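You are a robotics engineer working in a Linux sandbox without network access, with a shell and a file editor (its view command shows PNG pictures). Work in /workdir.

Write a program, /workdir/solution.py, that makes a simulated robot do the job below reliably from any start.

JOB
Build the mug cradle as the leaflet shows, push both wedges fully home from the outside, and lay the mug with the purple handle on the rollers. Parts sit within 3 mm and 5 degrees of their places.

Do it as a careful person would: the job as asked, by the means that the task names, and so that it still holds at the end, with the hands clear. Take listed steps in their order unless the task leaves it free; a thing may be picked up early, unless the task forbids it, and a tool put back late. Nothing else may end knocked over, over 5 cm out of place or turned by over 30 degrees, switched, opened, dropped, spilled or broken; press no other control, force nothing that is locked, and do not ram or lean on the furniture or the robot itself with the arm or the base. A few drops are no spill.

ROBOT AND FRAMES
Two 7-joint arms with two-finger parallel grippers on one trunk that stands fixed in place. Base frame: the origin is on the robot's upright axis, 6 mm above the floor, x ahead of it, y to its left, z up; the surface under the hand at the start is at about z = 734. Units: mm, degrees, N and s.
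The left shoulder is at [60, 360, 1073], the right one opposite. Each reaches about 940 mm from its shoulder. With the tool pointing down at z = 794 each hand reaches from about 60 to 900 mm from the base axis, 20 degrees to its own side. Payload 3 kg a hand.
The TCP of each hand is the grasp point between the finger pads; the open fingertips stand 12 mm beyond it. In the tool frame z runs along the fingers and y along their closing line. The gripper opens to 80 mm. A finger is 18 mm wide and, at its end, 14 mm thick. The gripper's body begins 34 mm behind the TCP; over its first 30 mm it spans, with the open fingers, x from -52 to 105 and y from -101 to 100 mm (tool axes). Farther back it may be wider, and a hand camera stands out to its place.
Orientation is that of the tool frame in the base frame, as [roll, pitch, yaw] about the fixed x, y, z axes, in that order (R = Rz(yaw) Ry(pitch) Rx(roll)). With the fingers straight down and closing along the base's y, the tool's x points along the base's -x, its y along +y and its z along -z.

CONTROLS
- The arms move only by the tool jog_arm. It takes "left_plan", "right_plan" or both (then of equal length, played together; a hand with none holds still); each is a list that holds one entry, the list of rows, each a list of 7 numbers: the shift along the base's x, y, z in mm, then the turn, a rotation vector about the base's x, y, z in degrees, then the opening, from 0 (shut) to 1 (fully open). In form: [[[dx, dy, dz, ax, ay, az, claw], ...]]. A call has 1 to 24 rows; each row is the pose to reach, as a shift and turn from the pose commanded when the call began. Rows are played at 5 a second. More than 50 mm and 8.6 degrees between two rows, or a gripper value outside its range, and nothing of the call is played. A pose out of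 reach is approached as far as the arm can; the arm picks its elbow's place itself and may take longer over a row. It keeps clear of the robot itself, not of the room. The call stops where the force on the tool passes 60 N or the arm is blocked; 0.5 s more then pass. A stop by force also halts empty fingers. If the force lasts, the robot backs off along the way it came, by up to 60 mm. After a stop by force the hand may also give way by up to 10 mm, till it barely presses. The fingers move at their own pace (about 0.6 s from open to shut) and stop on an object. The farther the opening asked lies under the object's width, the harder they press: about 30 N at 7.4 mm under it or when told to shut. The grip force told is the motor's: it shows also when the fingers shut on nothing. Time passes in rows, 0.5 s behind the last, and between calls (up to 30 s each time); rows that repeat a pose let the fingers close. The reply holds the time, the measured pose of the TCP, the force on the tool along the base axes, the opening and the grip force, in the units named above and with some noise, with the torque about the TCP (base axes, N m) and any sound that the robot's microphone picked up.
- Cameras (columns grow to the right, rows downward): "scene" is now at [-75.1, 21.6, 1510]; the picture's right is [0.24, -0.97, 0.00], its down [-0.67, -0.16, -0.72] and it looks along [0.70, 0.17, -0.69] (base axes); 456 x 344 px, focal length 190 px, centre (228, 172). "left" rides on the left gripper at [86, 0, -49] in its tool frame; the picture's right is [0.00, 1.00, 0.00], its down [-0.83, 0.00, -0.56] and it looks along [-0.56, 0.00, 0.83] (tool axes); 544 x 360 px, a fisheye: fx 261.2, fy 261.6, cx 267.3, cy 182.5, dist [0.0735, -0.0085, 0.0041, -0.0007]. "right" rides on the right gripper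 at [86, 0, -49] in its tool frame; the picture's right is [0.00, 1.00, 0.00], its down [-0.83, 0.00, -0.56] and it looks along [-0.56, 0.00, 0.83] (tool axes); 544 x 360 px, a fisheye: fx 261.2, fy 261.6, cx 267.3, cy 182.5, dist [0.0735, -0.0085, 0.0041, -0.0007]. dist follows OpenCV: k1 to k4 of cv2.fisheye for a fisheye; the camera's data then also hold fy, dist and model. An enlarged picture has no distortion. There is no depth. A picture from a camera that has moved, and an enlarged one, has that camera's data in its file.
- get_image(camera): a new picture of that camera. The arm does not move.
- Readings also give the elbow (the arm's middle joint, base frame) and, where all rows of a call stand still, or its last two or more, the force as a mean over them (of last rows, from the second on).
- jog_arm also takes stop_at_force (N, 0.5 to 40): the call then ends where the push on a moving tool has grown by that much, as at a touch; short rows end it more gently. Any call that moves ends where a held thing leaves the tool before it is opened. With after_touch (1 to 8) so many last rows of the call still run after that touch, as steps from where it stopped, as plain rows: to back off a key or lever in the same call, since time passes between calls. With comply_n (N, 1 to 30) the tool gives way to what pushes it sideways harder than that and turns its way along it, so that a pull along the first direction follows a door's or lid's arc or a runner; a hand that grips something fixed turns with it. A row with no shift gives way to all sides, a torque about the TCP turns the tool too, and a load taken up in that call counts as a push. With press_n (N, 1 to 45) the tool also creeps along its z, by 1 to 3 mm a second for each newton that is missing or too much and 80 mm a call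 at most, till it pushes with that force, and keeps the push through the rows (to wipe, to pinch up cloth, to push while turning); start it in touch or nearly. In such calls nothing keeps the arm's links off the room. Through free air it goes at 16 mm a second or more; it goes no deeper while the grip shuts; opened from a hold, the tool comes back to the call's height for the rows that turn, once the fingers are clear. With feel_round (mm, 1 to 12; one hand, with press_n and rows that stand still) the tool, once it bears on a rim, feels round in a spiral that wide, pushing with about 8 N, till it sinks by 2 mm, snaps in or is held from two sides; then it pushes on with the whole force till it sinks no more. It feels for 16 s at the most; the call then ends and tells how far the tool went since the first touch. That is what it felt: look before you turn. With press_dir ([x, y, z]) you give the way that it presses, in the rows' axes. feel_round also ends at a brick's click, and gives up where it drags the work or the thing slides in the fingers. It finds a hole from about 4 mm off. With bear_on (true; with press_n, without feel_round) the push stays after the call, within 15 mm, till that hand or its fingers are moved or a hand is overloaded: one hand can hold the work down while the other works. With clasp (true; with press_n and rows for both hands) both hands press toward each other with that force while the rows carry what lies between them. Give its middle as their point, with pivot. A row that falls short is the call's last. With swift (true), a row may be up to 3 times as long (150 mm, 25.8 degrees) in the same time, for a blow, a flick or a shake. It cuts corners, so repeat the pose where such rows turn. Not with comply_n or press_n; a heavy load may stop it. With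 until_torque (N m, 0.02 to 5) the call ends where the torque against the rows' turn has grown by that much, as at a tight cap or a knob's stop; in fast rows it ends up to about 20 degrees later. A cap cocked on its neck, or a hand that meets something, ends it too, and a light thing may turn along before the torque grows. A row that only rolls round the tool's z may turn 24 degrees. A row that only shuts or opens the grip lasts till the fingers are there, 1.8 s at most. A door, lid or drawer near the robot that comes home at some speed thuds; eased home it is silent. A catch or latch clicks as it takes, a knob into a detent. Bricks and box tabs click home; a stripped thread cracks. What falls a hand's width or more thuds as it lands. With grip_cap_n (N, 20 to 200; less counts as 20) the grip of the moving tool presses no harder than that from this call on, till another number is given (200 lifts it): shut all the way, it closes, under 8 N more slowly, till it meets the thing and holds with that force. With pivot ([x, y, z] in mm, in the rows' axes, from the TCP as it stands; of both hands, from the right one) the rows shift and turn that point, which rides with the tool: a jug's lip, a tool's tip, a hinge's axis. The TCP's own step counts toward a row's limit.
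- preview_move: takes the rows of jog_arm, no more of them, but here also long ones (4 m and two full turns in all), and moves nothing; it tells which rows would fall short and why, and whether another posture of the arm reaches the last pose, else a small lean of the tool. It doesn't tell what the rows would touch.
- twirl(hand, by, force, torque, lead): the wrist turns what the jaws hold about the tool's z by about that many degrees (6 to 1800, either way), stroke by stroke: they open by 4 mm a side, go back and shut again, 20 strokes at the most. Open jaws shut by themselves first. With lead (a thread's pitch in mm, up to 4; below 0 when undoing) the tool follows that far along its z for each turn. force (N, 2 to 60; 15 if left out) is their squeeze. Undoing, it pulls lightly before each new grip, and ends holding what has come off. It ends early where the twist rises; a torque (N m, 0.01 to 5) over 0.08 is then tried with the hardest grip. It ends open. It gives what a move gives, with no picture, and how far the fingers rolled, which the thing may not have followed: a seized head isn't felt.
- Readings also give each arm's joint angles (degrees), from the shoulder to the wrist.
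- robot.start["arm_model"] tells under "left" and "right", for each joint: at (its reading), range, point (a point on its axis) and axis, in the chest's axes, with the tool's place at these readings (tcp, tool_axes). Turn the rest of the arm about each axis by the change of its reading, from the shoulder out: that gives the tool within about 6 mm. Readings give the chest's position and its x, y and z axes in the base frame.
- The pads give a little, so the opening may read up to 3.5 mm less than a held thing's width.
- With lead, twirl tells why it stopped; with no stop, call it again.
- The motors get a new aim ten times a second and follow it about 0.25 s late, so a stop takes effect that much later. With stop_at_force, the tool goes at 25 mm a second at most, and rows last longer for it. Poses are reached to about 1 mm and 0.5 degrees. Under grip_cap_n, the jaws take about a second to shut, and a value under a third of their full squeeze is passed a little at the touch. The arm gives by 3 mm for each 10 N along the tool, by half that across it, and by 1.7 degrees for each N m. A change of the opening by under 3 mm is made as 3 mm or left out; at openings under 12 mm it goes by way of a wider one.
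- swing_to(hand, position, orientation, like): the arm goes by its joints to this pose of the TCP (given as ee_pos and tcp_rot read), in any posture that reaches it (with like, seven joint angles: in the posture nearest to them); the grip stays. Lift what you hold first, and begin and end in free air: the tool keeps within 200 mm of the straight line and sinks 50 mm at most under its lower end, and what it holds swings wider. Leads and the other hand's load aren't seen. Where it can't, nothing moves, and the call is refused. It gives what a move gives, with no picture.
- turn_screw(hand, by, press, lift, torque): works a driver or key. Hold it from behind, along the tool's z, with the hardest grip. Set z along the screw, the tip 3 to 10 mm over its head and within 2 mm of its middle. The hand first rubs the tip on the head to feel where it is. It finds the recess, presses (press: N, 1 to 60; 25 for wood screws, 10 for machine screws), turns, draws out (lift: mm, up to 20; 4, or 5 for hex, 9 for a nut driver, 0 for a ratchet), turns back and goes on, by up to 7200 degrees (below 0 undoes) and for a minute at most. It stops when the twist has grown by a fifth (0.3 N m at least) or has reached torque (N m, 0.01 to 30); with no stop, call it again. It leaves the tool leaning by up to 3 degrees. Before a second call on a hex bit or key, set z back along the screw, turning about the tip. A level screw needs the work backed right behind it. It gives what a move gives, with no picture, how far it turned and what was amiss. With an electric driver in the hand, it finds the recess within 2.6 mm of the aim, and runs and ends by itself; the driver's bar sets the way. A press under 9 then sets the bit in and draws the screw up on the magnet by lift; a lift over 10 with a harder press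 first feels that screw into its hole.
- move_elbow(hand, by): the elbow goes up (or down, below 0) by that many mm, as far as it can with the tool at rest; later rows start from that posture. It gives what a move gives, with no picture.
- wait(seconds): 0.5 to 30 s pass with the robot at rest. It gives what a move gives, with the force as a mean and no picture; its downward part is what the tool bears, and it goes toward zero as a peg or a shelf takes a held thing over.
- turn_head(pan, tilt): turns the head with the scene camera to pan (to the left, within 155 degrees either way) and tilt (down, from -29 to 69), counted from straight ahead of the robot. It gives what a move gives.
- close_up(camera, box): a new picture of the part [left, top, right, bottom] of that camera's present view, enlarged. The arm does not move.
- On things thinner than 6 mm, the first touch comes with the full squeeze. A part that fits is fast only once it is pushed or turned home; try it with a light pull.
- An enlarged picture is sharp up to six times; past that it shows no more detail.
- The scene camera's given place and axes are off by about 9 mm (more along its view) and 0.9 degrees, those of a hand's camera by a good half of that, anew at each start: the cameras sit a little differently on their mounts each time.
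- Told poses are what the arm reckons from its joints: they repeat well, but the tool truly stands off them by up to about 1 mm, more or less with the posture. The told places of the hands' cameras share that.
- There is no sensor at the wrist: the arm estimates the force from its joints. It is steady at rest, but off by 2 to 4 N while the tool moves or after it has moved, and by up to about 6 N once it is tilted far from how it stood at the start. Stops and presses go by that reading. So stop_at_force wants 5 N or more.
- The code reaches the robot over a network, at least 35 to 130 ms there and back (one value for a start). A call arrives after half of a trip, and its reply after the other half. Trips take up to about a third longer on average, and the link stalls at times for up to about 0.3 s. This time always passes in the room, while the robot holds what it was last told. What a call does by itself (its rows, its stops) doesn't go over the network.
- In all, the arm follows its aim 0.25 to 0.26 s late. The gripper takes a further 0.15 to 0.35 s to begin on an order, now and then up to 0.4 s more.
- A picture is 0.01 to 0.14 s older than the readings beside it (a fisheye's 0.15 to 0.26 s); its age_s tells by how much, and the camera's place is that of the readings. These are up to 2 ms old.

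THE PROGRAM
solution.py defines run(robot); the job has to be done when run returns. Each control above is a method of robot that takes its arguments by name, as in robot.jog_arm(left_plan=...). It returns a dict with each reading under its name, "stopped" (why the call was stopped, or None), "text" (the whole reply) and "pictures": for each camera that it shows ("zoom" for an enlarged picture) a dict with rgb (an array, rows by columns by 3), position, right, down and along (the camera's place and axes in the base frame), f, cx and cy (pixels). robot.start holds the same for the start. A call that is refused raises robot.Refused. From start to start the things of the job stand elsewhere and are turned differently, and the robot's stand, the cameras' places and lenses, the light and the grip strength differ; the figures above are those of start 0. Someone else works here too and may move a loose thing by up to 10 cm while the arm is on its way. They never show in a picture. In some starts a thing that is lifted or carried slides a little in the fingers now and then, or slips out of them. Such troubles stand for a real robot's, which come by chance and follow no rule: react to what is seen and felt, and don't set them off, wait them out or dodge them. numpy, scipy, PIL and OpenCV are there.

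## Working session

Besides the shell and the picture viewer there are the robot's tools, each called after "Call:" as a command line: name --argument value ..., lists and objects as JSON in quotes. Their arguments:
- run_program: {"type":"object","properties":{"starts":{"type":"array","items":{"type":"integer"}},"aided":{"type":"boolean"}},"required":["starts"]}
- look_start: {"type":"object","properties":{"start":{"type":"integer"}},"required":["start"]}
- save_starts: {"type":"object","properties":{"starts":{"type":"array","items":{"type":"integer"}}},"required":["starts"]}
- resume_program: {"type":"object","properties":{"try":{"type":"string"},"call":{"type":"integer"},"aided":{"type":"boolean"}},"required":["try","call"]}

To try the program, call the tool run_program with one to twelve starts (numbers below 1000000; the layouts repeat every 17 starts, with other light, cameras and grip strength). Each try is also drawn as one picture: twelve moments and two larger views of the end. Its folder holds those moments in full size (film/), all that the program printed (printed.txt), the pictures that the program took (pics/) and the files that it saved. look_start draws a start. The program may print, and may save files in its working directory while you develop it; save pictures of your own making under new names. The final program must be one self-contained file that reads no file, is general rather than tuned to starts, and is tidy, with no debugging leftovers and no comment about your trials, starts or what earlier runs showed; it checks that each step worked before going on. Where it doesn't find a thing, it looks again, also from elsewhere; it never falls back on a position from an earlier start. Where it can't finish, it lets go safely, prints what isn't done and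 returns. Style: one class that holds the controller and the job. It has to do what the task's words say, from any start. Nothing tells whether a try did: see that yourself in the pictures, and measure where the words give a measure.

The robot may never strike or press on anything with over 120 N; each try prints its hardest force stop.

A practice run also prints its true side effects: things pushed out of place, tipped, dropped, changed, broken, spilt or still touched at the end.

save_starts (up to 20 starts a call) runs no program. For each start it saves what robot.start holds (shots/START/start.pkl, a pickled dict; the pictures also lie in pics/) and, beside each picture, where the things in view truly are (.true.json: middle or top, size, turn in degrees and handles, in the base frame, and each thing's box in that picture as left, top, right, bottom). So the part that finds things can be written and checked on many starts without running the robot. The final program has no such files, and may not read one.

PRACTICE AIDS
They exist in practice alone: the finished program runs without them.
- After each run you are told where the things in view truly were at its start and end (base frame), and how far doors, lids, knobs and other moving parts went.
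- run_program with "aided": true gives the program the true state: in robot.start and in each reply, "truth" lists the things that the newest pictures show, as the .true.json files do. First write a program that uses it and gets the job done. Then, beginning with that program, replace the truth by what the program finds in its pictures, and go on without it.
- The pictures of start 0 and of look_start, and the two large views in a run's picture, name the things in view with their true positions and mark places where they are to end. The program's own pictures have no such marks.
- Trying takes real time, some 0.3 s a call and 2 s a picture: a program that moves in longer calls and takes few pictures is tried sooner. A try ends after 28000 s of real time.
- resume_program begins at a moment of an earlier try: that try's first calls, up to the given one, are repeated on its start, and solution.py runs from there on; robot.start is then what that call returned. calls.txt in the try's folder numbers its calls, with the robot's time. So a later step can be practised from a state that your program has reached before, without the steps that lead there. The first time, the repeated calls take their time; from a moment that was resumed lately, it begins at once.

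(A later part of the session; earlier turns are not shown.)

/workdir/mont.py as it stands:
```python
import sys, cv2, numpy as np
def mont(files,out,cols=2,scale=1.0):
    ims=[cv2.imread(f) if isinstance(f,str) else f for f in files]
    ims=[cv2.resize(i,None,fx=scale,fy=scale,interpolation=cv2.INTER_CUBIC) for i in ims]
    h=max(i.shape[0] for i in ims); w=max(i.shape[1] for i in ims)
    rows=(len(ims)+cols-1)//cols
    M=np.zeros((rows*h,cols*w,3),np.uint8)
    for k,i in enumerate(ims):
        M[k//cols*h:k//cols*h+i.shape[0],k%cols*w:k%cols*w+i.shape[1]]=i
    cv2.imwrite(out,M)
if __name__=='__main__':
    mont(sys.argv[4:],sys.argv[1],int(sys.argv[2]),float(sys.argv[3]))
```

View /tmp/m.png

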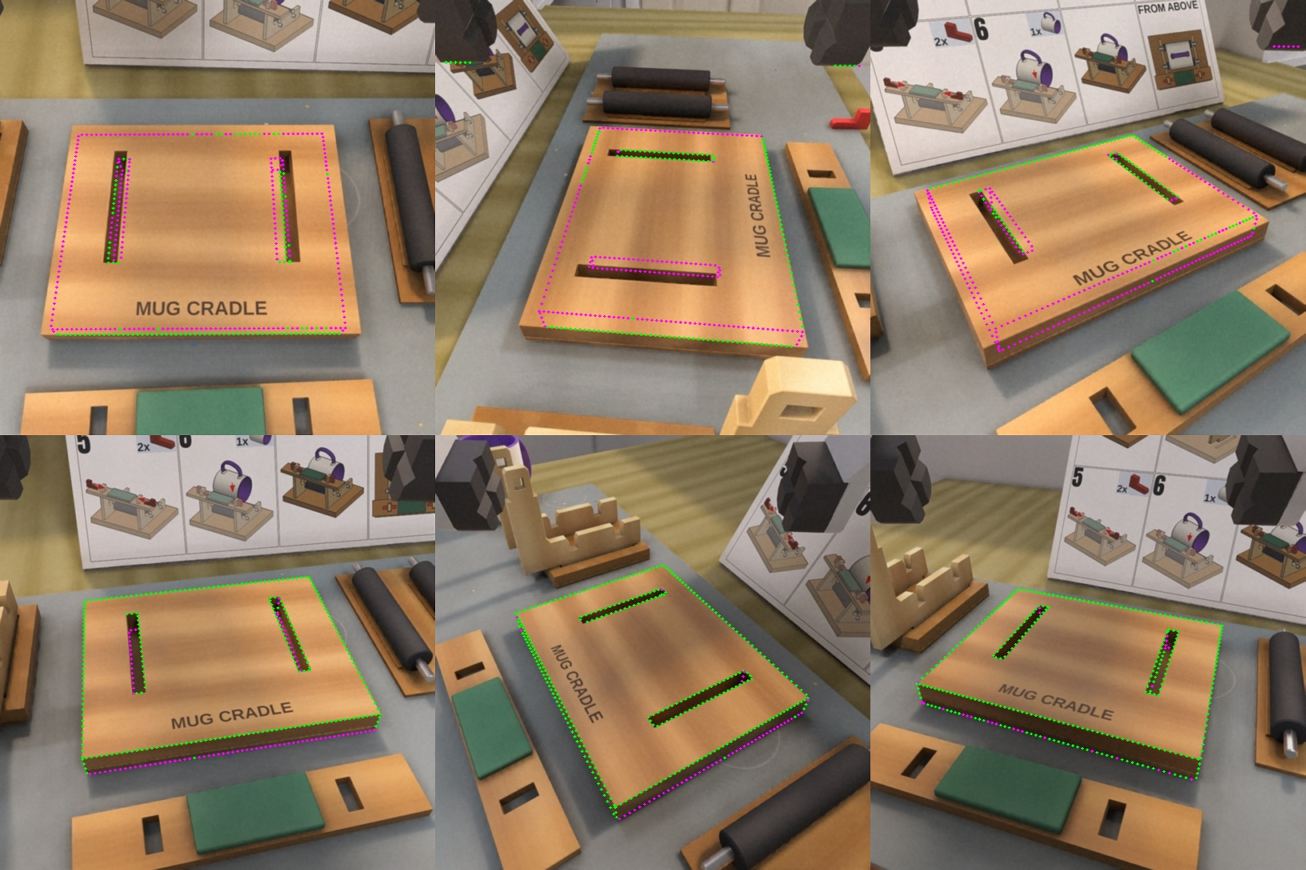

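```bash
cd /workdir && ls && wc -l src/*.py && cat build.py && cat drops.txt && cat hooks.py
```

```text
__pycache__
ba0.py
build.py
col.py
dev.py
dims.pkl
dims.py
dims2.py
drops.txt
ed.py
exp1.py
exp_core.py
held.sh
hooks.py
lg.sh
lib0.py
lint.py
mont.py
off.py
old
ov.sh
pics
runs
shots
solution.py
src
start0
t1.py
t10.py
t11.py
t2.py
t3.py
t4.py
t5.py
t6.py
t7.py
t8.py
t9.py
tr.py
tr2.py
tr3.py
tr4.py
  169 src/a_geom.py
  114 src/b_shapes.py
  335 src/c_vis.py
  108 src/d_arm.py
  104 src/e_kit.py
  293 src/f_ctl.py
  540 src/g_job.py
 1663 total
import glob,sys
text='\n\n\n'.join(open(f).read().strip('\n') for f in sorted(glob.glob('/workdir/src/[a-e]_*.py')))
text+='\n\n\n'+'\n\n'.join(open(f).read().strip('\n') for f in sorted(glob.glob('/workdir/src/[f-z]_*.py')))+'\n'
if len(sys.argv)>1:
    text+=f"\nDEV={sys.argv[2:]!r}\nexec(compile(open('/workdir/hooks.py').read(),'/workdir/hooks.py','exec'))\n"
open('/workdir/solution.py','w').write(text)
compile(text,'solution.py','exec')
print(len(text.splitlines()),'lines; long:',[i+1 for i,l in enumerate(text.splitlines()) if len(l)>120])
{'cheek':([1,2],20,260),'roller':([1,2],20,260),'hand rest':([1],30,230),'wedge':([1,2],40,350)}
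import pickle,time,os,sys,traceback,builtins
sys.path.insert(0,'/workdir')
from mont import mont
np.set_printoptions(precision=1,suppress=True,linewidth=200)
LOG=open('log.txt','w',buffering=1); DEPTH=[0]; ME=[None]; T0=time.time()
def log(*a):
    m=ME[0]; builtins.print(f"{m.robot.n:4d} {m.state.get('clock',0):6.1f} {time.time()-T0:5.0f} "+' '*DEPTH[0],*a,file=LOG)
def print(*a): builtins.print(*a); log('PRINT',*a)
class SafePickler(pickle.Pickler):
    def reducer_override(s,o):
        if type(o).__name__ in('function','method') and '<' in getattr(o,'__qualname__',''): return type(None),()
        return NotImplemented
def dump(o,f):
    try: SafePickler(f).dump(o); f.close()
    except Exception as e: log('dump failed',e)
class Counting:
    def __init__(s,r): s.r=r; s.n=0; s.start=r.start; s.Refused=r.Refused; s.truth={}
    def __getattr__(s,k):
        def f(**kw):
            s.n+=1; r=getattr(s.r,k)(**kw)
            if r.get('truth'): s.truth=r['truth']
            extra={a:b for a,b in r.items() if not a.startswith(('left_','right_','chest','head','clock','text','truth','pictures')) and 'joints allow' not in a and b is not None}
            if extra and k not in('close_up','get_image'): log('   !',str({a:str(b)[:60] for a,b in extra.items() if a!='stopped'}))
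            return r
        return f
def brief(a):
    if isinstance(a,np.ndarray) and a.shape==(4,4): return f"<{a[:3,3]} x{heading(a[:3,0]):.0f} z{np.round(a[:3,2],2).tolist()}>"
    if isinstance(a,np.ndarray): return str(a) if a.size<7 else f'arr{a.shape}'
    if isinstance(a,SimpleNamespace):
        if hasattr(a,'index'): return f"plan({a.hand},{a.index},cost {a.cost:.1f},place {brief(a.place)})"
        return getattr(a,'name','ns')
    if isinstance(a,(list,tuple)): return '['+','.join(brief(b) for b in a[:3])+']' if len(a)<4 else f'list{len(a)}'
    if isinstance(a,(float,np.floating)): return f'{a:.1f}'
    return str(a)
def traced(name):
    f=getattr(CradleBuilder,name)
    def g(self,*a,**k):
        log(name,*map(brief,a)); DEPTH[0]+=1; t=time.process_time()
        try:
            r=f(self,*a,**k)
            if r is not None or time.process_time()-t>3: log('->',name,brief(r),f'cpu {time.process_time()-t:.1f}')
            return r
        finally: DEPTH[0]-=1
    setattr(CradleBuilder,name,g)
for n in vars(CradleBuilder).copy():
    if n not in '__init__ __module__ __dict__ __weakref__ __doc__ __firstlineno__ __static_attributes__ tool known ground play move picture zoom settled way_in grip_costs free_places has_room cheapest load pose_of fly take_costs can_take plans cradle open_seats nearest_place place_of held loose_parts lies_on_base'.split(): traced(n)
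_play=CradleBuilder.play
DROPS={}; GONE=[0.]
def play(self,hand,poses,**k):
    part=self.load(hand)
    if not part: GONE[0]*=bool(self.load(OTHER[hand]))
    elif part.name in DROPS and self.jaws[hand]==0:
        if GONE[0]==0: DROPS[part.name][0]-=1
        way=GONE[0]+1e-3+np.cumsum(norm(np.diff([p[:3,3] for p in [self.aim[hand],*poses]],axis=0))); GONE[0]=way[-1]
        if DROPS[part.name][0]<=0 and way[-1]>DROPS[part.name][1]:
            n=int(np.searchsorted(way,DROPS.pop(part.name)[1])); poses=[*poses,poses[-1],poses[-1]][:n+3][:24]; b=self.aim[hand]
            log('   ! TEST DROP',part.name,brief(poses[n]@part.pose))
            self.state=self.robot.jog_arm(**{hand+'_plan':[[np.r_[p[:3,3]-b[:3,3],turn_of(p@inverse(b)),(i>=n)*(part.grip.width+6)/80].tolist() for i,p in enumerate(poses)]]})
            self.aim[hand]=poses[-1]; poses=[poses[-1]]*3
    r=_play(self,hand,poses,**k); log('  play',hand,len(poses),np.round(self.tool(hand)[:3,3]-poses[-1][:3,3],2).tolist(),np.round(turn_of(self.tool(hand)@inverse(poses[-1])),2).tolist(),'F',self.state[hand+'_ft_force'],'open',self.state[hand+'_opening'],'j',np.int32(self.state[hand+'_joint angles'][:3])); return r
CradleBuilder.play=play
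def draw(v,things,others=(),k=1):
    im=cv2.resize(v.rgb.clip(0,255).astype(np.uint8)[:,:,::-1],None,fx=k,fy=k,interpolation=cv2.INTER_CUBIC)
    for t in things:
        m=match_edges(v,t,[*things,*others],.5)
        if not m: continue
        g,tr,w=misfit(m)
        for p,gg,tt in zip((project(v,w)+.5)*k-.5,g,tr):
            cv2.circle(im,tuple(np.int32(np.round(p*16))),18,(0,255,0) if abs(gg)<max(1.3,.45/m.grain) and tt>.02 else (255,0,255),-1,cv2.LINE_AA,4)
    return im[::-1,::-1].copy()
def versus(t,v=None):
    pose=place_in(v,t) if v else t.pose
    P=apply(pose,t.solid.edges[:,0]*t.scale); L=t.solid.edges[:,0]; c=apply(pose,(L.min(0)+L.max(0))/2*t.scale)
    T=[u for u in ME[0].robot.truth or [] if t.name in u['name'] and not(t.name=='roller' and 'rest' in u['name'])]
    s=f"{t.name} {brief(pose)} sup {getattr(t,'support',0):.2f}/{getattr(t,'evidence',0)}"
    if T:
        u=min(T,key=lambda u:norm(c-u['centre'])); s+=f" |err {c-u['centre']} yaw {u['yaw']} tilt {u['tilt']}"
    return s
_fit=fit
def fit(views,things,others=(),reaches=(5,3,1.5,.8,.5),**k):
    before=[t.pose for t in things]; _fit(views,things,others,reaches,**k)
    who=sys._getframe(1).f_code.co_name
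    if who=='fitted' or who=='survey': return
    if reaches[-1]==.5 or who=='calibrate':
        for t,b in zip(things,before):
            if t.name!='pad': log(' fit',who,versus(t,views[0]),'d',offset(b,t.pose),f'k {t.scale:.3f}' if k else '')
        if reaches[-1]==.5:
            os.makedirs('ov',exist_ok=True); vs=[v for v in views if v.screens][:6]
            mont([draw(v,things,others) for v in vs],f"ov/{ME[0].robot.n:04d}_{who}_{things[0].name.replace(' ','')}.jpg",min(3,len(vs)))
_fh=CradleBuilder.fit_held
def fit_held(self,views,part):
    b=part.pose
    try: _fh(self,views,part)
    except Setback: log(' held FAILED',part.name,len(views)); raise
    log(' held',len(views),versus(part,views[0]).split('|')[-1],'d',offset(b,part.pose),'from grip',offset(inverse(part.grip.pose),part.pose))
CradleBuilder.fit_held=fit_held
_search=search
def slim(v): return copy_of(v,rgb=np.uint8(v.rgb.round().clip(0,255)),contrast=None,charts={},explained=np.zeros((0,2)),camera=copy_of(v.camera,whole_view=None))
def search(views,thing,spot,ground,others):
    t=time.process_time(); b=_search(views,thing,spot,ground,others); log(' search',f'{b.score:.2f}',versus(b),f'cpu {time.process_time()-t:.0f}')
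    os.makedirs('ov',exist_ok=True); n=f"ov/{ME[0].robot.n:04d}_search_{thing.name.replace(' ','')}"
    mont([draw(v,[b],others) for v in views],n+'.jpg',3)
    dump(dict(views=[slim(v) for v in views],name=thing.name,k=thing.scale,spot=spot,level=ME[0].level,truth=ME[0].robot.truth,others=[copy_of(o,seat=None,grips=None,grip=None,plan=None) for o in others]),open(n+'.pkl','wb'))
    return b
_mount=CradleBuilder.mount
def mount(self,seat):
    keep=[(t,t.seat,getattr(t,'plan',None)) for t in self.things]
    for t in self.things: t.seat=t.seat and t.seat.name; t.plan=None
    dump({k:v for k,v in vars(self).items() if k not in('robot','seats','overviews','state','take_stock','list_seats')},open(f'ck{self.robot.n}.pkl','wb'))
    for t,s,p in keep: t.seat=s; t.plan=p
    return _mount(self,seat)
CradleBuilder.mount=mount
def run(robot):
    robot=Counting(robot)
    if os.path.exists('/workdir/drops.txt'):
        rng=np.random.default_rng(int(np.sum(robot.start['pictures']['left']['rgb'])) if 'left' in robot.start.get('pictures',{}) else 0)
        for name,(n,lo,hi) in eval(open('/workdir/drops.txt').read()).items(): DROPS[name]=[rng.choice(n),rng.uniform(lo,hi)]
    if DEV:
        me=ME[0]=CradleBuilder.__new__(CradleBuilder); vars(me).update(pickle.load(open('/workdir/runs/'+DEV[0],'rb')),robot=robot,state=robot.start,overviews=[])
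        robot.n=int(DEV[0].split('ck')[-1][:-4]); me.state=robot.wait(seconds=.5)
        seats=me.list_seats()
        makers={'cheek':make_cheek,'roller':make_roller,'hand rest':make_rest,'wedge':make_wedge,'mug':make_mug}
        for t in me.things:
            t.anchor=t.last_seen=None
            if t.name in makers: vars(t).update({k:v for k,v in vars(makers[t.name](t.scale)).items() if k not in('pose','seat','holder')})
            for s in seats:
                if s.name==t.seat: t.seat=s; s.part=t
        me.take_stock=lambda:None; me.list_seats=lambda:seats
    else: me=ME[0]=CradleBuilder(robot)
    try: me.build()
    except Exception as e: log(traceback.format_exc()); builtins.print('CRASH',repr(e)); raise RuntimeError('see log') from None
    T=robot.get_image(camera='scene').get('truth'); log('TRUTH',T)
    builtins.print('clock',me.state['clock'],'calls',robot.n,'real',round(time.time()-T0))
```

```bash
cd /workdir && cat src/a_*.py src/b_*.py src/c_*.py
```

```text
from contextlib import suppress
from itertools import product, takewhile
from types import SimpleNamespace

import cv2
import numpy as np
from scipy.spatial.transform import Rotation

TABLE_LEVEL = 734.0  # roughly; the true level is measured
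WORK_AREA = (440, 1000), (-560, 620)  # limits in x and y of what the arms can work on
HOVER = 55.0  # how far from a part the hand takes its last look at it
SLACK_TO_TAKE, SLACK_TO_LEAVE = 14.0, 8.0  # how much wider than a part the fingers open
TIPPING_GAP = 2.5  # how far the mug is lifted while it is tipped over
DRAG = 40.0  # how far a part that cannot be gripped is drawn at a time
DETOUR = 4.0  # what the planner charges for laying a part down on its way
DEAD_END = 20.0  # for a place from which it will have to be laid down once more
REGRIP = 3.0  # and for changing the grip on the handle of the lying mug

# ---------------------------------------------------------------- frames (mm, degrees)

X, Y, Z = np.eye(3)


def shift(x=0.0, y=0.0, z=0.0):
    frame = np.eye(4)
    frame[:3, 3] = x, y, z
    return frame


def turn(x=0.0, y=0.0, z=0.0):
    """The frame turned by this rotation vector."""
    frame = np.eye(4)
    frame[:3, :3] = cv2.Rodrigues(np.radians([float(x), y, z]))[0]
    return frame


def frame_of(x, y, z, origin=(0, 0, 0)):
    frame = np.eye(4)
    frame[:3] = np.column_stack([x, y, z, origin])
    return frame


def inverse(frame):
    return frame_of(*frame[:3, :3], -frame[:3, 3] @ frame[:3, :3])


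def apply(frame, points):
    return np.asarray(points, float) @ frame[:3, :3].T + frame[:3, 3]


def turn_of(frame):
    return Rotation.from_matrix(frame[:3, :3]).as_rotvec(degrees=True)


def offset(a, b):
    """Shift and turn that lead from frame a to frame b, in the axes of a."""
    step = inverse(a) @ b
    return np.r_[step[:3, 3], turn_of(step)]


def is_near(a, b):
    return norm(offset(a, b)[:3]) < 3 and norm(offset(a, b)[3:]) < 1.5


def displaced(frame, step):
    return frame @ shift(*step[:3]) @ turn(*step[3:6])


def norm(v):
    return np.linalg.norm(v, axis=-1)


def unit(v):
    return v / (norm(v)[..., None] + 1e-12)


def heading(v):
    return np.degrees(np.arctan2(v[1], v[0]))


def angle(a, b):
    return np.degrees(np.arccos(np.clip(unit(a) @ unit(b), -1, 1)))


def grid(*axes):
    return np.stack(np.meshgrid(*axes, indexing="ij"), -1).reshape(-1, len(axes)).astype(float)


def span(half, step):
    """Evenly spaced numbers from -half to half, zero among them."""
    return np.linspace(-half, half, 2 * int(np.ceil(half / step)) + 1)


# ---------------------------------------------------------------- shapes

WOOD, RED, GREEN, PURPLE, BLACK, WHITE = range(6)


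def loft(rings, hole=False):
    """Edges (with the normals of their two faces) and triangles of a skin over rings."""
    rings = np.array(rings, float)
    ends = [unit(np.cross(r, np.roll(r, -1, 0)).sum(0)) for r in (rings[0], rings[-1])]
    a, b = rings[:-1], rings[1:]
    a2, b2, rings2 = (np.roll(r, -1, 1) for r in (a, b, rings))
    sides = unit(np.cross(b2 - a, b - a2))
    caps = [np.broadcast_to(n, rings[:1].shape) for n in (-ends[0], ends[1])]
    hubs = [np.broadcast_to(r.mean(0), rings[:1].shape) for r in (rings[0], rings[-1])]
    triangles = np.concatenate([np.stack(t, 2).reshape(-1, 3, 3) for t in (
        (a, a2, b2), (a, b2, b), (hubs[0], rings2[:1], rings[:1]), (hubs[1], rings[-1:], rings2[-1:]))])
    outward = np.sign(np.linalg.det(triangles).sum())
    sides = sides * outward * (-1 if hole else 1)
    strips = np.concatenate([caps[0] * outward, sides, caps[1] * outward])
    facing = np.concatenate([sides, sides, strips[:1], strips[-1:]]).reshape(-1, 3)
    spanned = np.cross(triangles[:, 1] - triangles[:, 0], triangles[:, 2] - triangles[:, 0])
    edges = np.concatenate([np.stack(e, 2).reshape(-1, 4, 3) for e in (
        (rings, rings2, strips[:-1], strips[1:]), (a, b, sides, np.roll(sides, 1, 1)))])
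    count = np.sign((spanned * facing).sum(1)) * outward * (-1 if hole else 1)
    return SimpleNamespace(edges=edges, colours=np.full(len(edges), WOOD), triangles=triangles, facing=facing,
                           count=count)


def painted(shape, colours):
    shape.colours[:] = colours
    return shape


def joined(*shapes):
    return SimpleNamespace(**{key: np.concatenate([vars(s)[key] for s in shapes]) for key in vars(shapes[0])})


def placed(shape, frame):
    edges = np.concatenate([apply(frame, shape.edges[:, :2]), shape.edges[:, 2:] @ frame[:3, :3].T], 1)
    return copy_of(shape, edges=edges, triangles=apply(frame, shape.triangles), facing=shape.facing @ frame[:3, :3].T)


def slab(outline, low, high, hole=False):
    """An outline in x and y, drawn out along z."""
    return loft([[(x, y, z) for x, y in outline] for z in (low, high)], hole)


def plate(outline, low, high, hole=False):
    """An outline in x and z, drawn out along y."""
    return loft([[(x, y, z) for x, z in outline] for y in (low, high)], hole)


def rectangle(x0, x1, y0, y1):
    return [(x0, y0), (x1, y0), (x1, y1), (x0, y1)]


def circle(corners):
    angles = np.linspace(0, 2 * np.pi, corners, endpoint=False)
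    return np.c_[np.cos(angles), np.sin(angles)]


def box(x0, x1, y0, y1, z0, z1):
    return slab(rectangle(x0, x1, y0, y1), z0, z1)


def cloud(shape, spacing):
    """Points all over a shape's skin, about `spacing` apart."""
    points = [np.linspace(a, b, int(norm(b - a) / spacing) + 2) for a, b in shape.edges[:, :2]]
    for corners in shape.triangles:
        steps = np.linspace(0, 1, int(1.5 * norm(corners - np.roll(corners, 1, 0)).max() / spacing) + 2)
        shares = grid(steps, steps)
        points.append(corners[0] + shares[shares.sum(1) <= 1] @ (corners[1:] - corners[0]))
    points = np.concatenate(points)
    return points[np.unique(np.round(points / spacing), axis=0, return_index=True)[1]]


# The kit at its nominal size; the size of the kit at hand is measured as one common scale.
# Base: origin in the middle of its top, x toward the back.  Cheek: origin in the middle of its tab,
# level with its shoulders, the post toward -x.  Roller: along x.  Hand rest: origin under its middle,
# long side along y.  Wedge: origin under the front of its head, tip toward x.  Mug: handle toward x.
BOARD_THICK, BASE_HALF, BASE_HEIGHT, SLOT_X, SLOT_Y = 12.0, (80.5, 102.5), 19.2, 12.2, 62.6
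CHEEK_HALF, TAB_HALF, TAB_DEPTH, POST_X, POST_TOP, LEDGE = 4.35, 43.9, 13.9, -69.35, 107.0, 79.55
NOTCH_X, NOTCH_FLOOR, CHEEK_BACK, EYELET_Z = 27.35, 13.0, 28.8, 93.6
ROLLER_RADIUS, ROLLER_HALF, AXLE_RADIUS, AXLE_HALF = 11.7, 55.2, 3.9, 74.0
REST_THICK, TONGUE, WEDGE_HEAD = 8.7, 8.05, 13.5
MUG_RADIUS, MUG_HEIGHT = 40.1, 94.2
HANDLE_PATH = [(44, 17.4), (50, 16.1), (56, 15.5), (61.4, 16.5), (66.5, 19.3), (72, 24.8), (76, 32), (77.5, 40),
               (77.2, 48), (75.3, 57.5), (71.9, 66.2), (68.9, 71.2), (65.1, 75.2), (59, 78.9), (52, 80.1), (45, 78.8)]


def base_shape():
    slots = [slab(rectangle(SLOT_X - 44.45, SLOT_X + 44.45, y - 4.75, y + 4.75), -BASE_HEIGHT, 0, hole=True)
             for y in (SLOT_Y, -SLOT_Y)]
    deep, wide = BASE_HALF
    return joined(box(-deep, deep, -wide, wide, -BASE_HEIGHT, 0), *slots)


def cheek_shape():
    def mirrored(middle, half):
        return [(middle + x, z) for x, z in half] + [(middle - x, z) for x, z in half[::-1]]
    notch = [(6.75, CHEEK_BACK), (4.55, 23.6), (4.55, NOTCH_FLOOR)]
    post = [(14.6, LEDGE), (10.7, LEDGE), (10.7, 104.2), (8.25, POST_TOP)]
    tab = [(-TAB_HALF, 0), (-TAB_HALF, 2 - TAB_DEPTH), (1.5 - TAB_HALF, -TAB_DEPTH)]
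    profile = [(POST_X - 14.6, 0), *mirrored(0, tab), (54.5, 0), (54.5, CHEEK_BACK), *mirrored(NOTCH_X, notch),
               *mirrored(-NOTCH_X, notch), (POST_X + 18.5, CHEEK_BACK), (POST_X + 14.6, CHEEK_BACK + 4),
               *mirrored(POST_X, post)]
    eyelet = rectangle(POST_X - 4.8, POST_X + 4.8, EYELET_Z - 4.9, EYELET_Z + 4.9)
    return joined(plate(profile, -CHEEK_HALF, CHEEK_HALF), plate(eyelet, -CHEEK_HALF, CHEEK_HALF, hole=True))


def rod_shape(radius, half):
    return painted(loft([np.c_[np.full(32, x), circle(32) * radius] for x in (-half, half)]), BLACK)


def rest_shape():
    holes = [slab(rectangle(-11.4, 11.4, y - 5.15, y + 5.15), 0, REST_THICK, hole=True) for y in (SLOT_Y, -SLOT_Y)]
    return joined(box(-20.5, 20.5, -109.25, 109.25, 0, REST_THICK), *holes,
                  painted(box(-18.2, 18.2, -38.8, 38.8, REST_THICK, 13.9), GREEN))


def wedge_shape():
    return painted(plate([(-13.5, 0), (22.6, 0), (23.4, 1.5), (23.4, 6.35), (20.5, TONGUE), (0, TONGUE), (0, 20.2),
                          (-13.5, 20.2)], -TONGUE / 2, TONGUE / 2), RED)


def mug_shape():
    r, h = MUG_RADIUS, MUG_HEIGHT
    profile = [(r - 5.5, 0), (r - 1.7, 1.7), (r, 5.5), (r, h - 2.2), (r - 0.65, h - 0.65), (r - 2, h),
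               (r - 3.1, h - 0.65), (r - 3.75, h - 2.2), (r - 3.75, 14), (r - 5.5, 9.5), (r - 10, 8)]
    body = loft([np.c_[circle(36) * radius, np.full(36, z)] for radius, z in profile])
    path, section = np.array(HANDLE_PATH), circle(12) * [4.2, 6.5]
    handle = loft([np.c_[x + section[:, 0] * dz, section[:, 1], z - section[:, 0] * dx]
                   for (x, z), (dx, dz) in zip(path, unit(np.gradient(path, axis=0)))])
    on_lip = body.edges[:, :2, 2].min(1) > h - 3
    return joined(painted(body, np.where(on_lip, PURPLE, WHITE)), painted(handle, PURPLE))


def finger_shape(side):
    """A finger in the tool's axes, from its gripping face."""
    return loft([[(x, side * y, z) for x, y in rectangle(-half, half, 0, thick)]
                 for z, half, thick in ((12, 8.75, 14), (-6, 8.75, 15), (-20, 10.5, 24), (-34, 10.5, 26))])


def hand_shape():
    """The gripper's body, its camera, the box opposite and the flange."""
    return joined(box(-20, 20, -101, 101, -105, -34), box(75, 107, -13, 13, -77, -45),
                  box(20, 90, -8, 8, -110, -77), box(-52, -20, -16, 16, -82, -45), slab(circle(12) * 46, -260, -100))


def pad_shape(side):
    """The outline of a finger's pad as its hand's camera sees it, from the pad's gripping face."""
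    lines = np.array([[(8.75, 9.9, -5), (8.75, 9.98, 7.5)], [(8.75, 1.5, 9.5), (8.75, 9, 9.5)],
                      [(-8.75, 1.5, -5.93), (-8.75, 8, -6.09)], [(-7, 8.95, -6), (6, 8.85, -6)],
                      [(-8.75, 0.56, -5.5), (-8.75, 0.45, 0)]]) * [1, side, 1]
    pad = box(-7, 7, 2 * side, 7 * side, -4, 6)
    pad.edges, pad.colours = np.array([[*line, X, -X] for line in lines]), np.full(len(lines), BLACK)
    return pad


def make_thing(name, shape, scale=1.0, solid=None, **traits):
    """A thing with what it takes to search for it; its pose is None as long as it is not found.
    `shape` is what the cameras look for, `solid` what the hands keep clear of."""
    corners = shape.edges[:, 0]
    middle = (corners.min(0) + corners.max(0)) / 2
    radius = norm(corners - middle).max()
    return copy_of(SimpleNamespace(
        name=name, shape=shape, solid=solid or shape, cloud=cloud(solid or shape, radius / 9), scale=scale,
        middle=middle, radius=radius, pose=None, anchor=None, holder=None, seat=None, leeway=np.full(6, 10.0),
        stances=[turn()], yaws=np.arange(0, 360, 6), colour=WOOD, colour_height=15, spread=45, grain=3.0,
        least_score=0.6, heavy=False, regrips=[[False]], last_seen=None), **traits)


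def copy_of(thing, **changes):
    return SimpleNamespace(**{**vars(thing), **changes})


def world_cloud(thing, pose):
    return apply(pose, thing.cloud * thing.scale)


def centre(thing, pose):
    return apply(pose, thing.middle * thing.scale)


def resting(thing, stance):
    """The pose in which the thing, turned into a stance, rests with its middle over the origin."""
    x, y, _ = centre(thing, stance)
    return shift(-x, -y, -apply(stance, thing.solid.edges[:, 0] * thing.scale)[:, 2].min()) @ stance


# ---------------------------------------------------------------- pictures

def make_view(picture, camera):
    """A picture with its camera: `told` is the place given, `camera.error` corrects it."""
    axes = np.column_stack([picture[key] for key in ("right", "down", "along")])
    told = frame_of(*Rotation.from_matrix(axes).as_matrix().T, picture["position"])
    rgb = cv2.GaussianBlur(np.asarray(picture["rgb"], np.float32), (0, 0), 0.8)
    contrast = rgb @ np.float32([[0.3, 0.8, 0.4], [0.5, -0.8, 0.4], [0.2, 0, -0.8]])
    return SimpleNamespace(
        camera=camera, told=told, rgb=rgb, contrast=contrast, size=np.array(rgb.shape[1::-1]),
        focal=np.array([picture["f"], picture.get("fy", picture["f"])]),
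        centre=np.array([picture["cx"], picture["cy"]]) - 0.5, bend=picture.get("dist"),
        error=np.zeros(6), tools={}, screens=[], explained=np.zeros((0, 2)), charts={})


def eye(view):
    return displaced(view.told, view.camera.error + view.error)


def project(view, points):
    local = apply(inverse(eye(view)), points)
    if view.bend is None:
        return local[..., :2] / np.maximum(local[..., 2:], 1.0) * view.focal + view.centre
    theta = np.arctan2(norm(local[..., :2]), local[..., 2])
    radius = theta * np.polyval([*view.bend[::-1], 1.0], theta ** 2)
    return unit(local[..., :2]) * radius[..., None] * view.focal + view.centre


def within(view, pixels, border=3):
    return ((pixels > border) & (pixels < view.size - 1 - border)).all(-1)


def read_at(image, pixels):
    """The image at pixels of the shape (rows, columns, 2)."""
    parts = [cv2.remap(image, np.float32(pixels[i:i + 30000]), None, cv2.INTER_LINEAR,
                       borderMode=cv2.BORDER_REPLICATE) for i in range(0, len(pixels), 30000)]
    return np.concatenate(parts)


def place_in(view, thing):
    """Where a thing was when the picture was taken; a held thing's pose counts from its tool."""
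    return view.tools[thing.holder] @ thing.pose if thing.holder else thing.pose


def screens_for(view, thing, others):
    return [(o.shape, place_in(view, o), o.scale) for o in others if o is not thing] + view.screens


def hidden(origin, points, screens):
    """Which points lie behind any of the screens (shape, pose, scale), seen from origin."""
    behind = np.zeros(len(points), bool)
    for shape, pose, scale in screens:
        start = apply(inverse(pose), origin) / scale
        lines = apply(inverse(pose), points) / scale - start
        corners = shape.triangles - start
        with np.errstate(divide="ignore", invalid="ignore"):
            spans = np.array([corners.min((0, 1)), corners.max((0, 1))])[:, None] / lines
        near = np.flatnonzero(~behind & (spans.min(0).max(1) < np.minimum(spans.max(0).min(1), 1)))
        front = (corners[:, 0] * shape.facing).sum(1) < 0
        corners, count = corners[front], shape.count[front]
        solid = np.abs(np.linalg.det(corners)) > 1e-3
        if len(near) and solid.any():
            parts = np.float32(np.linalg.inv(corners[solid]).transpose(0, 2, 1)) @ np.float32(lines[near].T)
            hit = (parts.min(1) >= 0) & (parts.sum(1) > 1 + 0.8 / norm(lines[near]))
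< truncated lines 348-361 >
...[keep, :2] * scale))
    lengths = np.minimum(norm(ends[:, 1] - ends[:, 0]), 1200.0) + 1e-9
    marks = np.arange(spacing / 2, lengths.sum(), spacing)
    which = np.searchsorted(np.cumsum(lengths), marks)
    share = ((np.cumsum(lengths)[which] - marks) / lengths[which])[:, None]
    which = keep[which]
    points = start[which] * share + end[which] * (1 - share)
    world = apply(pose, points * scale)
    seen = within(view, project(view, world)) & ((world - origin) @ eye(view)[:3, 2] > 20)
    seen[seen] = ~hidden(origin, world[seen], [(shape, pose, scale), *screens])
    which, points, world = which[seen], points[seen], world[seen]
    pixels = project(view, world)
    along = unit(project(view, world + unit(end - start)[which] @ pose[:3, :3].T * 0.2) - pixels)
    off = project(view, world + (first + second)[which] @ pose[:3, :3].T * 0.2) - pixels
    normals = along[:, ::-1] * [1, -1]
    normals *= np.where((normals * off).sum(1) < 0, -1, 1)[:, None]
    return points, normals, rim[which], shape.colours[which]


def edges_near(view, pixels, normals, reach):
    """The strongest edges along each normal: how far off they lie, and their strengths."""
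    steps = np.arange(-reach - 2, reach + 3)
    lines = pixels[:, None] + normals[:, None] * steps[:, None]
    beside = (normals[:, ::-1] * [1, -1])[:, None]
    profile = sum(read_at(view.contrast, lines + beside * k) for k in (-2, 0, 2)) / 3
    slope = norm(profile[:, 2:] - profile[:, :-2]) / 2
    before, middle, after = slope[:, :-2], slope[:, 1:-1], slope[:, 2:]
    strength = np.where((middle > before) & (middle >= after) & (middle > 2.0), middle, 0)
    where = steps[2:-2] + 0.5 * (after - before) / np.maximum(2 * middle - before - after, 1e-6)
    best = np.argsort(-strength, axis=1)[:, :4]
    return np.take_along_axis(where, best, 1), np.take_along_axis(strength, best, 1)


def match_edges(view, thing, others, reach):
    """Pairs a thing's outline with the edges of a picture up to `reach` mm from it."""
    pose = place_in(view, thing)
    points, normals, rim, _ = outline(view, thing.shape, pose, thing.scale, screens_for(view, thing, others))
    if len(points) < 5:
        return None
    world = apply(pose, points * thing.scale)
    pixels = project(view, world)
    grain = np.median(apply(inverse(eye(view)), world)[:, 2]) / view.focal[0]
    where, strength = edges_near(view, pixels, normals, int(np.clip(reach / grain, 3, 60)))
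    return SimpleNamespace(view=view, thing=thing, points=points, normals=normals, rim=rim, pixels=pixels,
                           where=where, strength=strength, grain=grain, width=max(reach / grain / 2, 1.2))


def misfit(match):
    """For each outline point: pixels to its likeliest edge, the trust in that, and the point itself."""
    world = apply(place_in(match.view, match.thing), match.points * match.thing.scale)
    gaps = match.where - ((project(match.view, world) - match.pixels) * match.normals).sum(1)[:, None]
    trust = match.strength / (match.strength + 8.0) / (1 + (gaps / match.width) ** 2) ** 2
    pick = np.arange(len(gaps)), trust.argmax(1)
    return gaps[pick], trust[pick], world


def fit(views, things, others=(), reaches=(5, 3, 1.5, 0.8, 0.5), calibrate=False, rescale=False):
    """Moves the things until their outlines lie on the edges in the views.

    Each thing is held to its anchor, or else to its pose, by its `leeway` (mm and degrees). The cameras'
    mounting errors and the lying things' scale can be fitted along. Sets each thing's `support`,
    the share of its rim that lies on an edge, and `evidence`, the number of such points.
    """
    cameras = list({id(v.camera): v.camera for v in views}.values()) if calibrate else []
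    blocks = {id(item): slice(6 * i, 6 * i + 6) for i, item in enumerate([*things, *views, *cameras])}
    firmness = np.concatenate([*(t.leeway for t in things), *(v.camera.shake for v in views),
                               *(c.leeway for c in cameras), [0.05 if rescale else 1e-7]]) ** -2.0
    anchors, size = [t.pose if t.anchor is None else t.anchor for t in things], len(firmness)
    everything = list({id(t): t for t in [*things, *others]}.values())
    for view in views:
        view.error = np.zeros(6)
    for reach in reaches:
        matches = [m for v in views for t in things if (m := match_edges(v, t, everything, reach))]
        for _ in range(4):
            drift = np.concatenate([*(offset(a, t.pose) for a, t in zip(anchors, things)),
                                    *(item.error for item in [*views, *cameras]), [0]])
            matrix, pull = np.diag(firmness), -firmness * drift
            for m in matches:
                gaps, trust, world = misfit(m)
                pixels = project(m.view, world)
                slope = np.column_stack([((project(m.view, world + 0.01 * axis) - pixels) * m.normals).sum(1)
                                         for axis in (X, Y, Z)]) * 100
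                rows = np.zeros((len(gaps), size))
                for item, frame, sign in ((m.thing, place_in(m.view, m.thing), 1), (m.view, eye(m.view), -1),
                                          (m.view.camera, eye(m.view), -1)):
                    if id(item) in blocks:
                        twist = np.radians(np.cross(world - frame[:3, 3], slope))
                        rows[:, blocks[id(item)]] = sign * np.c_[slope @ frame[:3, :3], twist @ frame[:3, :3]]
                if not m.thing.holder:
                    rows[:, -1] = ((world - m.thing.pose[:3, 3]) * slope).sum(1)
                weighted = rows.T * trust / (1.0 + 0.25 * m.width ** 2)
                matrix += weighted @ rows
                pull += weighted @ gaps
            step = np.linalg.solve(matrix, pull)
            for thing in things:
                thing.pose = displaced(thing.pose, step[blocks[id(thing)]])
                thing.scale *= 1 if thing.holder else 1 + step[-1]
            for item in [*views, *cameras]:
                item.error = item.error + step[blocks[id(item)]]
    for thing in things:
        hits = [np.zeros(0, bool)]
        for m in matches:
            if m.thing is thing:
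                gaps, trust, _ = misfit(m)
                hits.append(((np.abs(gaps) < max(1.3, 0.45 / m.grain)) & (trust > 0.02))[m.rim])
        thing.evidence = int(np.concatenate(hits).sum())
        thing.support = thing.evidence / max(len(np.concatenate(hits)), 1)


def ramp(values, zero, one):
    return np.clip((values - zero) / (one - zero), 0, 1)


def likeness(rgb):
    """How much each pixel looks like WOOD, RED, GREEN, PURPLE, BLACK and WHITE."""
    red, blue = (np.log((rgb[..., channel] + 4) / (rgb[..., 1] + 4)) for channel in (0, 2))
    light = rgb.max(-1) / np.float32(np.percentile(rgb[::3, ::3].max(-1), 85) + 1)
    grey = ramp(np.hypot(red, blue), 0.55, 0.35)
    is_red = ramp(red - 0.7 * np.abs(blue), 0.25, 0.42)
    return [ramp(0.6 * red - blue, 0.1, 0.3) * ramp(red, -0.2, -0.08) * (1 - is_red), is_red,
            ramp(red + blue, -0.3, -0.45) * ramp(red, -0.1, -0.2), ramp(blue, 0.25, 0.5) * ramp(red, -0.05, 0.12),
            ramp(light, 0.56, 0.3) * grey, ramp(light, 0.35, 0.55) * grey]


def rim_charts(view, shrink, colours):
    """By colour and by direction of the normal: how much each pixel looks like the rim of a thing.
    Wood is often seen against other wood, so only its edge tells it from what lies behind."""
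    rgb, contrast = (cv2.resize(image, None, fx=shrink, fy=shrink, interpolation=cv2.INTER_AREA)
                     for image in (view.rgb, view.contrast))
    looks = likeness(rgb)
    across, down = (cv2.Sobel(contrast, -1, dx, 1 - dx, scale=1 / 8) for dx in (1, 0))
    pixels = np.indices(rgb.shape[1::-1], np.float32).T.copy()
    charts = np.full((len(looks), 16, rgb.shape[0] + 2, rgb.shape[1] + 2), 0.25, np.float32)
    for k, (x, y) in enumerate(np.float32(circle(16))):
        slope = norm(across * x + down * y)
        edge = cv2.GaussianBlur(np.maximum(slope - norm(down * x - across * y), 0) / (slope + 3), (3, 3), 0)
        for colour in colours:
            inner, outer = (read_at(looks[colour], pixels + np.array([x, y]) * step) for step in (-1.3, 1.3))
            stands_out = edge if colour == WOOD else 1 - outer
            charts[colour, k, 1:-1, 1:-1] = inner * (0.1 + 0.55 * edge + 0.35 * stands_out)
    columns, rows = np.int32((view.explained[:, None] + 0.5) * shrink + 1 + circle(4) * 0.7).reshape(-1, 2).T
    charts[:, :, rows, columns] = np.minimum(charts[:, :, rows, columns], 0.3)
    return charts


def explain(view, things):
    """Marks the outlines of known things, so that a search does not take them for something else."""
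    for thing in things:
        pose = place_in(view, thing)
        points = outline(view, thing.shape, pose, thing.scale, screens_for(view, thing, things), 3.0)[0]
        view.explained = np.concatenate([view.explained, project(view, apply(pose, points * thing.scale))])


def agreement(view, thing, poses, shifts, grain, screens=()):
    """How well (0 to 1) the picture, seen at `grain` mm, shows the thing in each pose after each shift."""
    middle = centre(thing, poses[0])
    pixel = norm(middle - eye(view)[:3, 3]) / view.focal[0]
    shrink = min(1.0, 1.25 ** round(np.log(pixel / grain) / np.log(1.25)))
    key = shrink, frozenset(thing.shape.colours)
    if key not in view.charts:
        view.charts[key] = rim_charts(view, *key)
    charts = view.charts[key]
    probes = np.array([0 * X, X, Y, Z]) * 20
    blend = np.float32([1 - shifts.sum(1) / 20, *shifts.T / 20])
    places = np.float32((project(view, middle + shifts).T[:, None] + 0.5) * shrink + 1).copy()
    height, width = charts.shape[2:]
    last = np.float32([width - 1, height - 1])[:, None, None]
    scores = np.full((len(poses), len(shifts)), 0.25, np.float32)
    for score, pose in zip(scores, poses):
        points, normals, rim, colours = outline(view, thing.shape, pose, thing.scale, screens, thing.radius / 8 / pixel)
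        if rim.sum() >= 8:
            world = apply(pose, points[rim] * thing.scale)
            around = (project(view, world + probes[:, None]) - project(view, middle + probes)[:, None]) * shrink
            column, row = np.int32(np.clip(np.float32(around.T) @ blend + places, 0, last))
            chart = colours[rim] * 16 + np.int32(np.round(heading(normals[rim].T) / 22.5)) % 16
            score[:] = charts.take((np.int32(chart[:, None]) * height + row) * width + column).mean(0)
    return scores


def patches(views, thing, ground, others, count):
    """Places where the views show a patch of the thing's colour and about its size, apart from the others."""
    xs, ys = (np.arange(*limits, 4.0) for limits in WORK_AREA)
    points = grid(xs, ys, [thing.colour_height])
    points[:, 2] += height_at(ground.fine, points)
    amount, weight = np.zeros(len(points)), np.full(len(points), 0.3)
    for view in views:
        pixels = project(view, points)
        seen = within(view, pixels) & ~hidden(eye(view)[:3, 3], points, view.screens)
        looks = likeness(view.rgb)[thing.colour]
        for other in others:
            if thing.colour in other.shape.colours:
                rim = cv2.convexHull(np.int32(project(view, world_cloud(other, place_in(view, other)))))
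                cv2.polylines(cv2.fillConvexPoly(looks, rim, 0), [rim], True, 0, 4)
        amount += read_at(looks, pixels[:, None])[:, 0] * seen
        weight += seen
    chart = (amount / weight).reshape(len(xs), len(ys))
    near, far = (cv2.GaussianBlur(chart, (0, 0), thing.radius * share / 4).ravel() for share in (0.25, 0.8))
    bare = points[:, 2] < points[:, 2].min() + 1
    off_board = cv2.distanceTransform(np.uint8(bare).reshape(chart.shape), cv2.DIST_L2, 3).ravel() * 4
    amount, found = (near - 0.7 * far) / (1 + (off_board / 80) ** 2), []
    least = max(0.25 * amount.max(), 0.01)
    while len(found) < count and amount.max() > least:
        found.append(points[amount.argmax()])
        amount[norm(points[:, :2] - found[-1][:2]) < thing.spread + 12] = 0
    return found


def guesses(views, thing, spot, levels, count):
    """Copies of the thing in its likeliest poses round a spot, resting on any of the levels."""
    reach = span(thing.spread, thing.grain)
    poses = [shift(*spot[:2], levels[0]) @ turn(z=yaw) @ rest
             for rest in (resting(thing, stance) for stance in thing.stances) for yaw in thing.yaws]
    return likeliest(views, thing, poses, grid(reach, reach, np.subtract(levels, levels[0])), count)


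def likeliest(views, thing, poses, shifts, count):
    scores = np.mean([agreement(view, thing, poses, shifts, thing.grain) for view in views], 0)
    return [copy_of(thing, pose=shift(*shifts[scores[i].argmax()]) @ poses[i], score=scores[i].max())
            for i in np.argsort(-scores.max(1))[:count]]


def tilted_guess(views, guess):
    """The likeliest of the tilts and depths that would make a guess look much the same in the first view."""
    middle, aside = centre(guess, guess.pose), span(guess.grain, guess.grain)
    poses = [shift(*middle) @ turn(*tilt) @ shift(*-middle) @ guess.pose
             for tilt in grid(span(30, 10), span(30, 10), span(5, 5))]
    depths = np.outer(np.arange(-4, 13) * guess.grain, unit(eye(views[0])[:3, 3] - middle))
    return likeliest(views, guess, poses, (depths[:, None] + grid(aside, aside, [0])).reshape(-1, 3), 1)[0]


def search(views, thing, spot, ground, others):
    """A copy of the thing in the pose round a spot that the views bear out best. The first is from above."""
    def fitted(guess):
        fit(views, [guess], others, (2 * thing.grain, 3, 1.5, 0.8, 0.5))
        judge(views, guess, others)
        if any(norm(centre(guess, guess.pose) - twin) < 8 for twin in twins):
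            guess.score = 0
        return guess

    twins = [centre(other, other.pose) for other in others if other.name == thing.name and not other.holder]
    for view in views:
        explain(view, [other for other in others if thing.colour in other.shape.colours])
    around = height_at(ground.fine, spot + grid(*[span(thing.radius + thing.spread / 2, 3)] * 2, [0]))
    levels = [level for level, count in zip(*np.unique(np.round(around), return_counts=True))
              if count > len(around) / 12]
    found = [fitted(guess) for guess in guesses(views, thing, spot, [*levels, *np.add(levels, 5)], 8)]
    if max(guess.support for guess in found) < 0.85:
        found += [fitted(tilted_guess(views, guess)) for guess in guesses(views[:1], thing, spot, levels, 6)]
    return fitted(max(found, key=lambda guess: guess.score))


def judge(views, thing, others):
    """Sets the thing's `score`: how well its edges and its colour bear out its pose."""
    looks = [agreement(view, thing, [place_in(view, thing)], np.zeros((1, 3)), thing.grain / 2,
                       screens_for(view, thing, others)).item() for view in views]
    thing.score = (thing.support + np.mean(looks)) / 2
```

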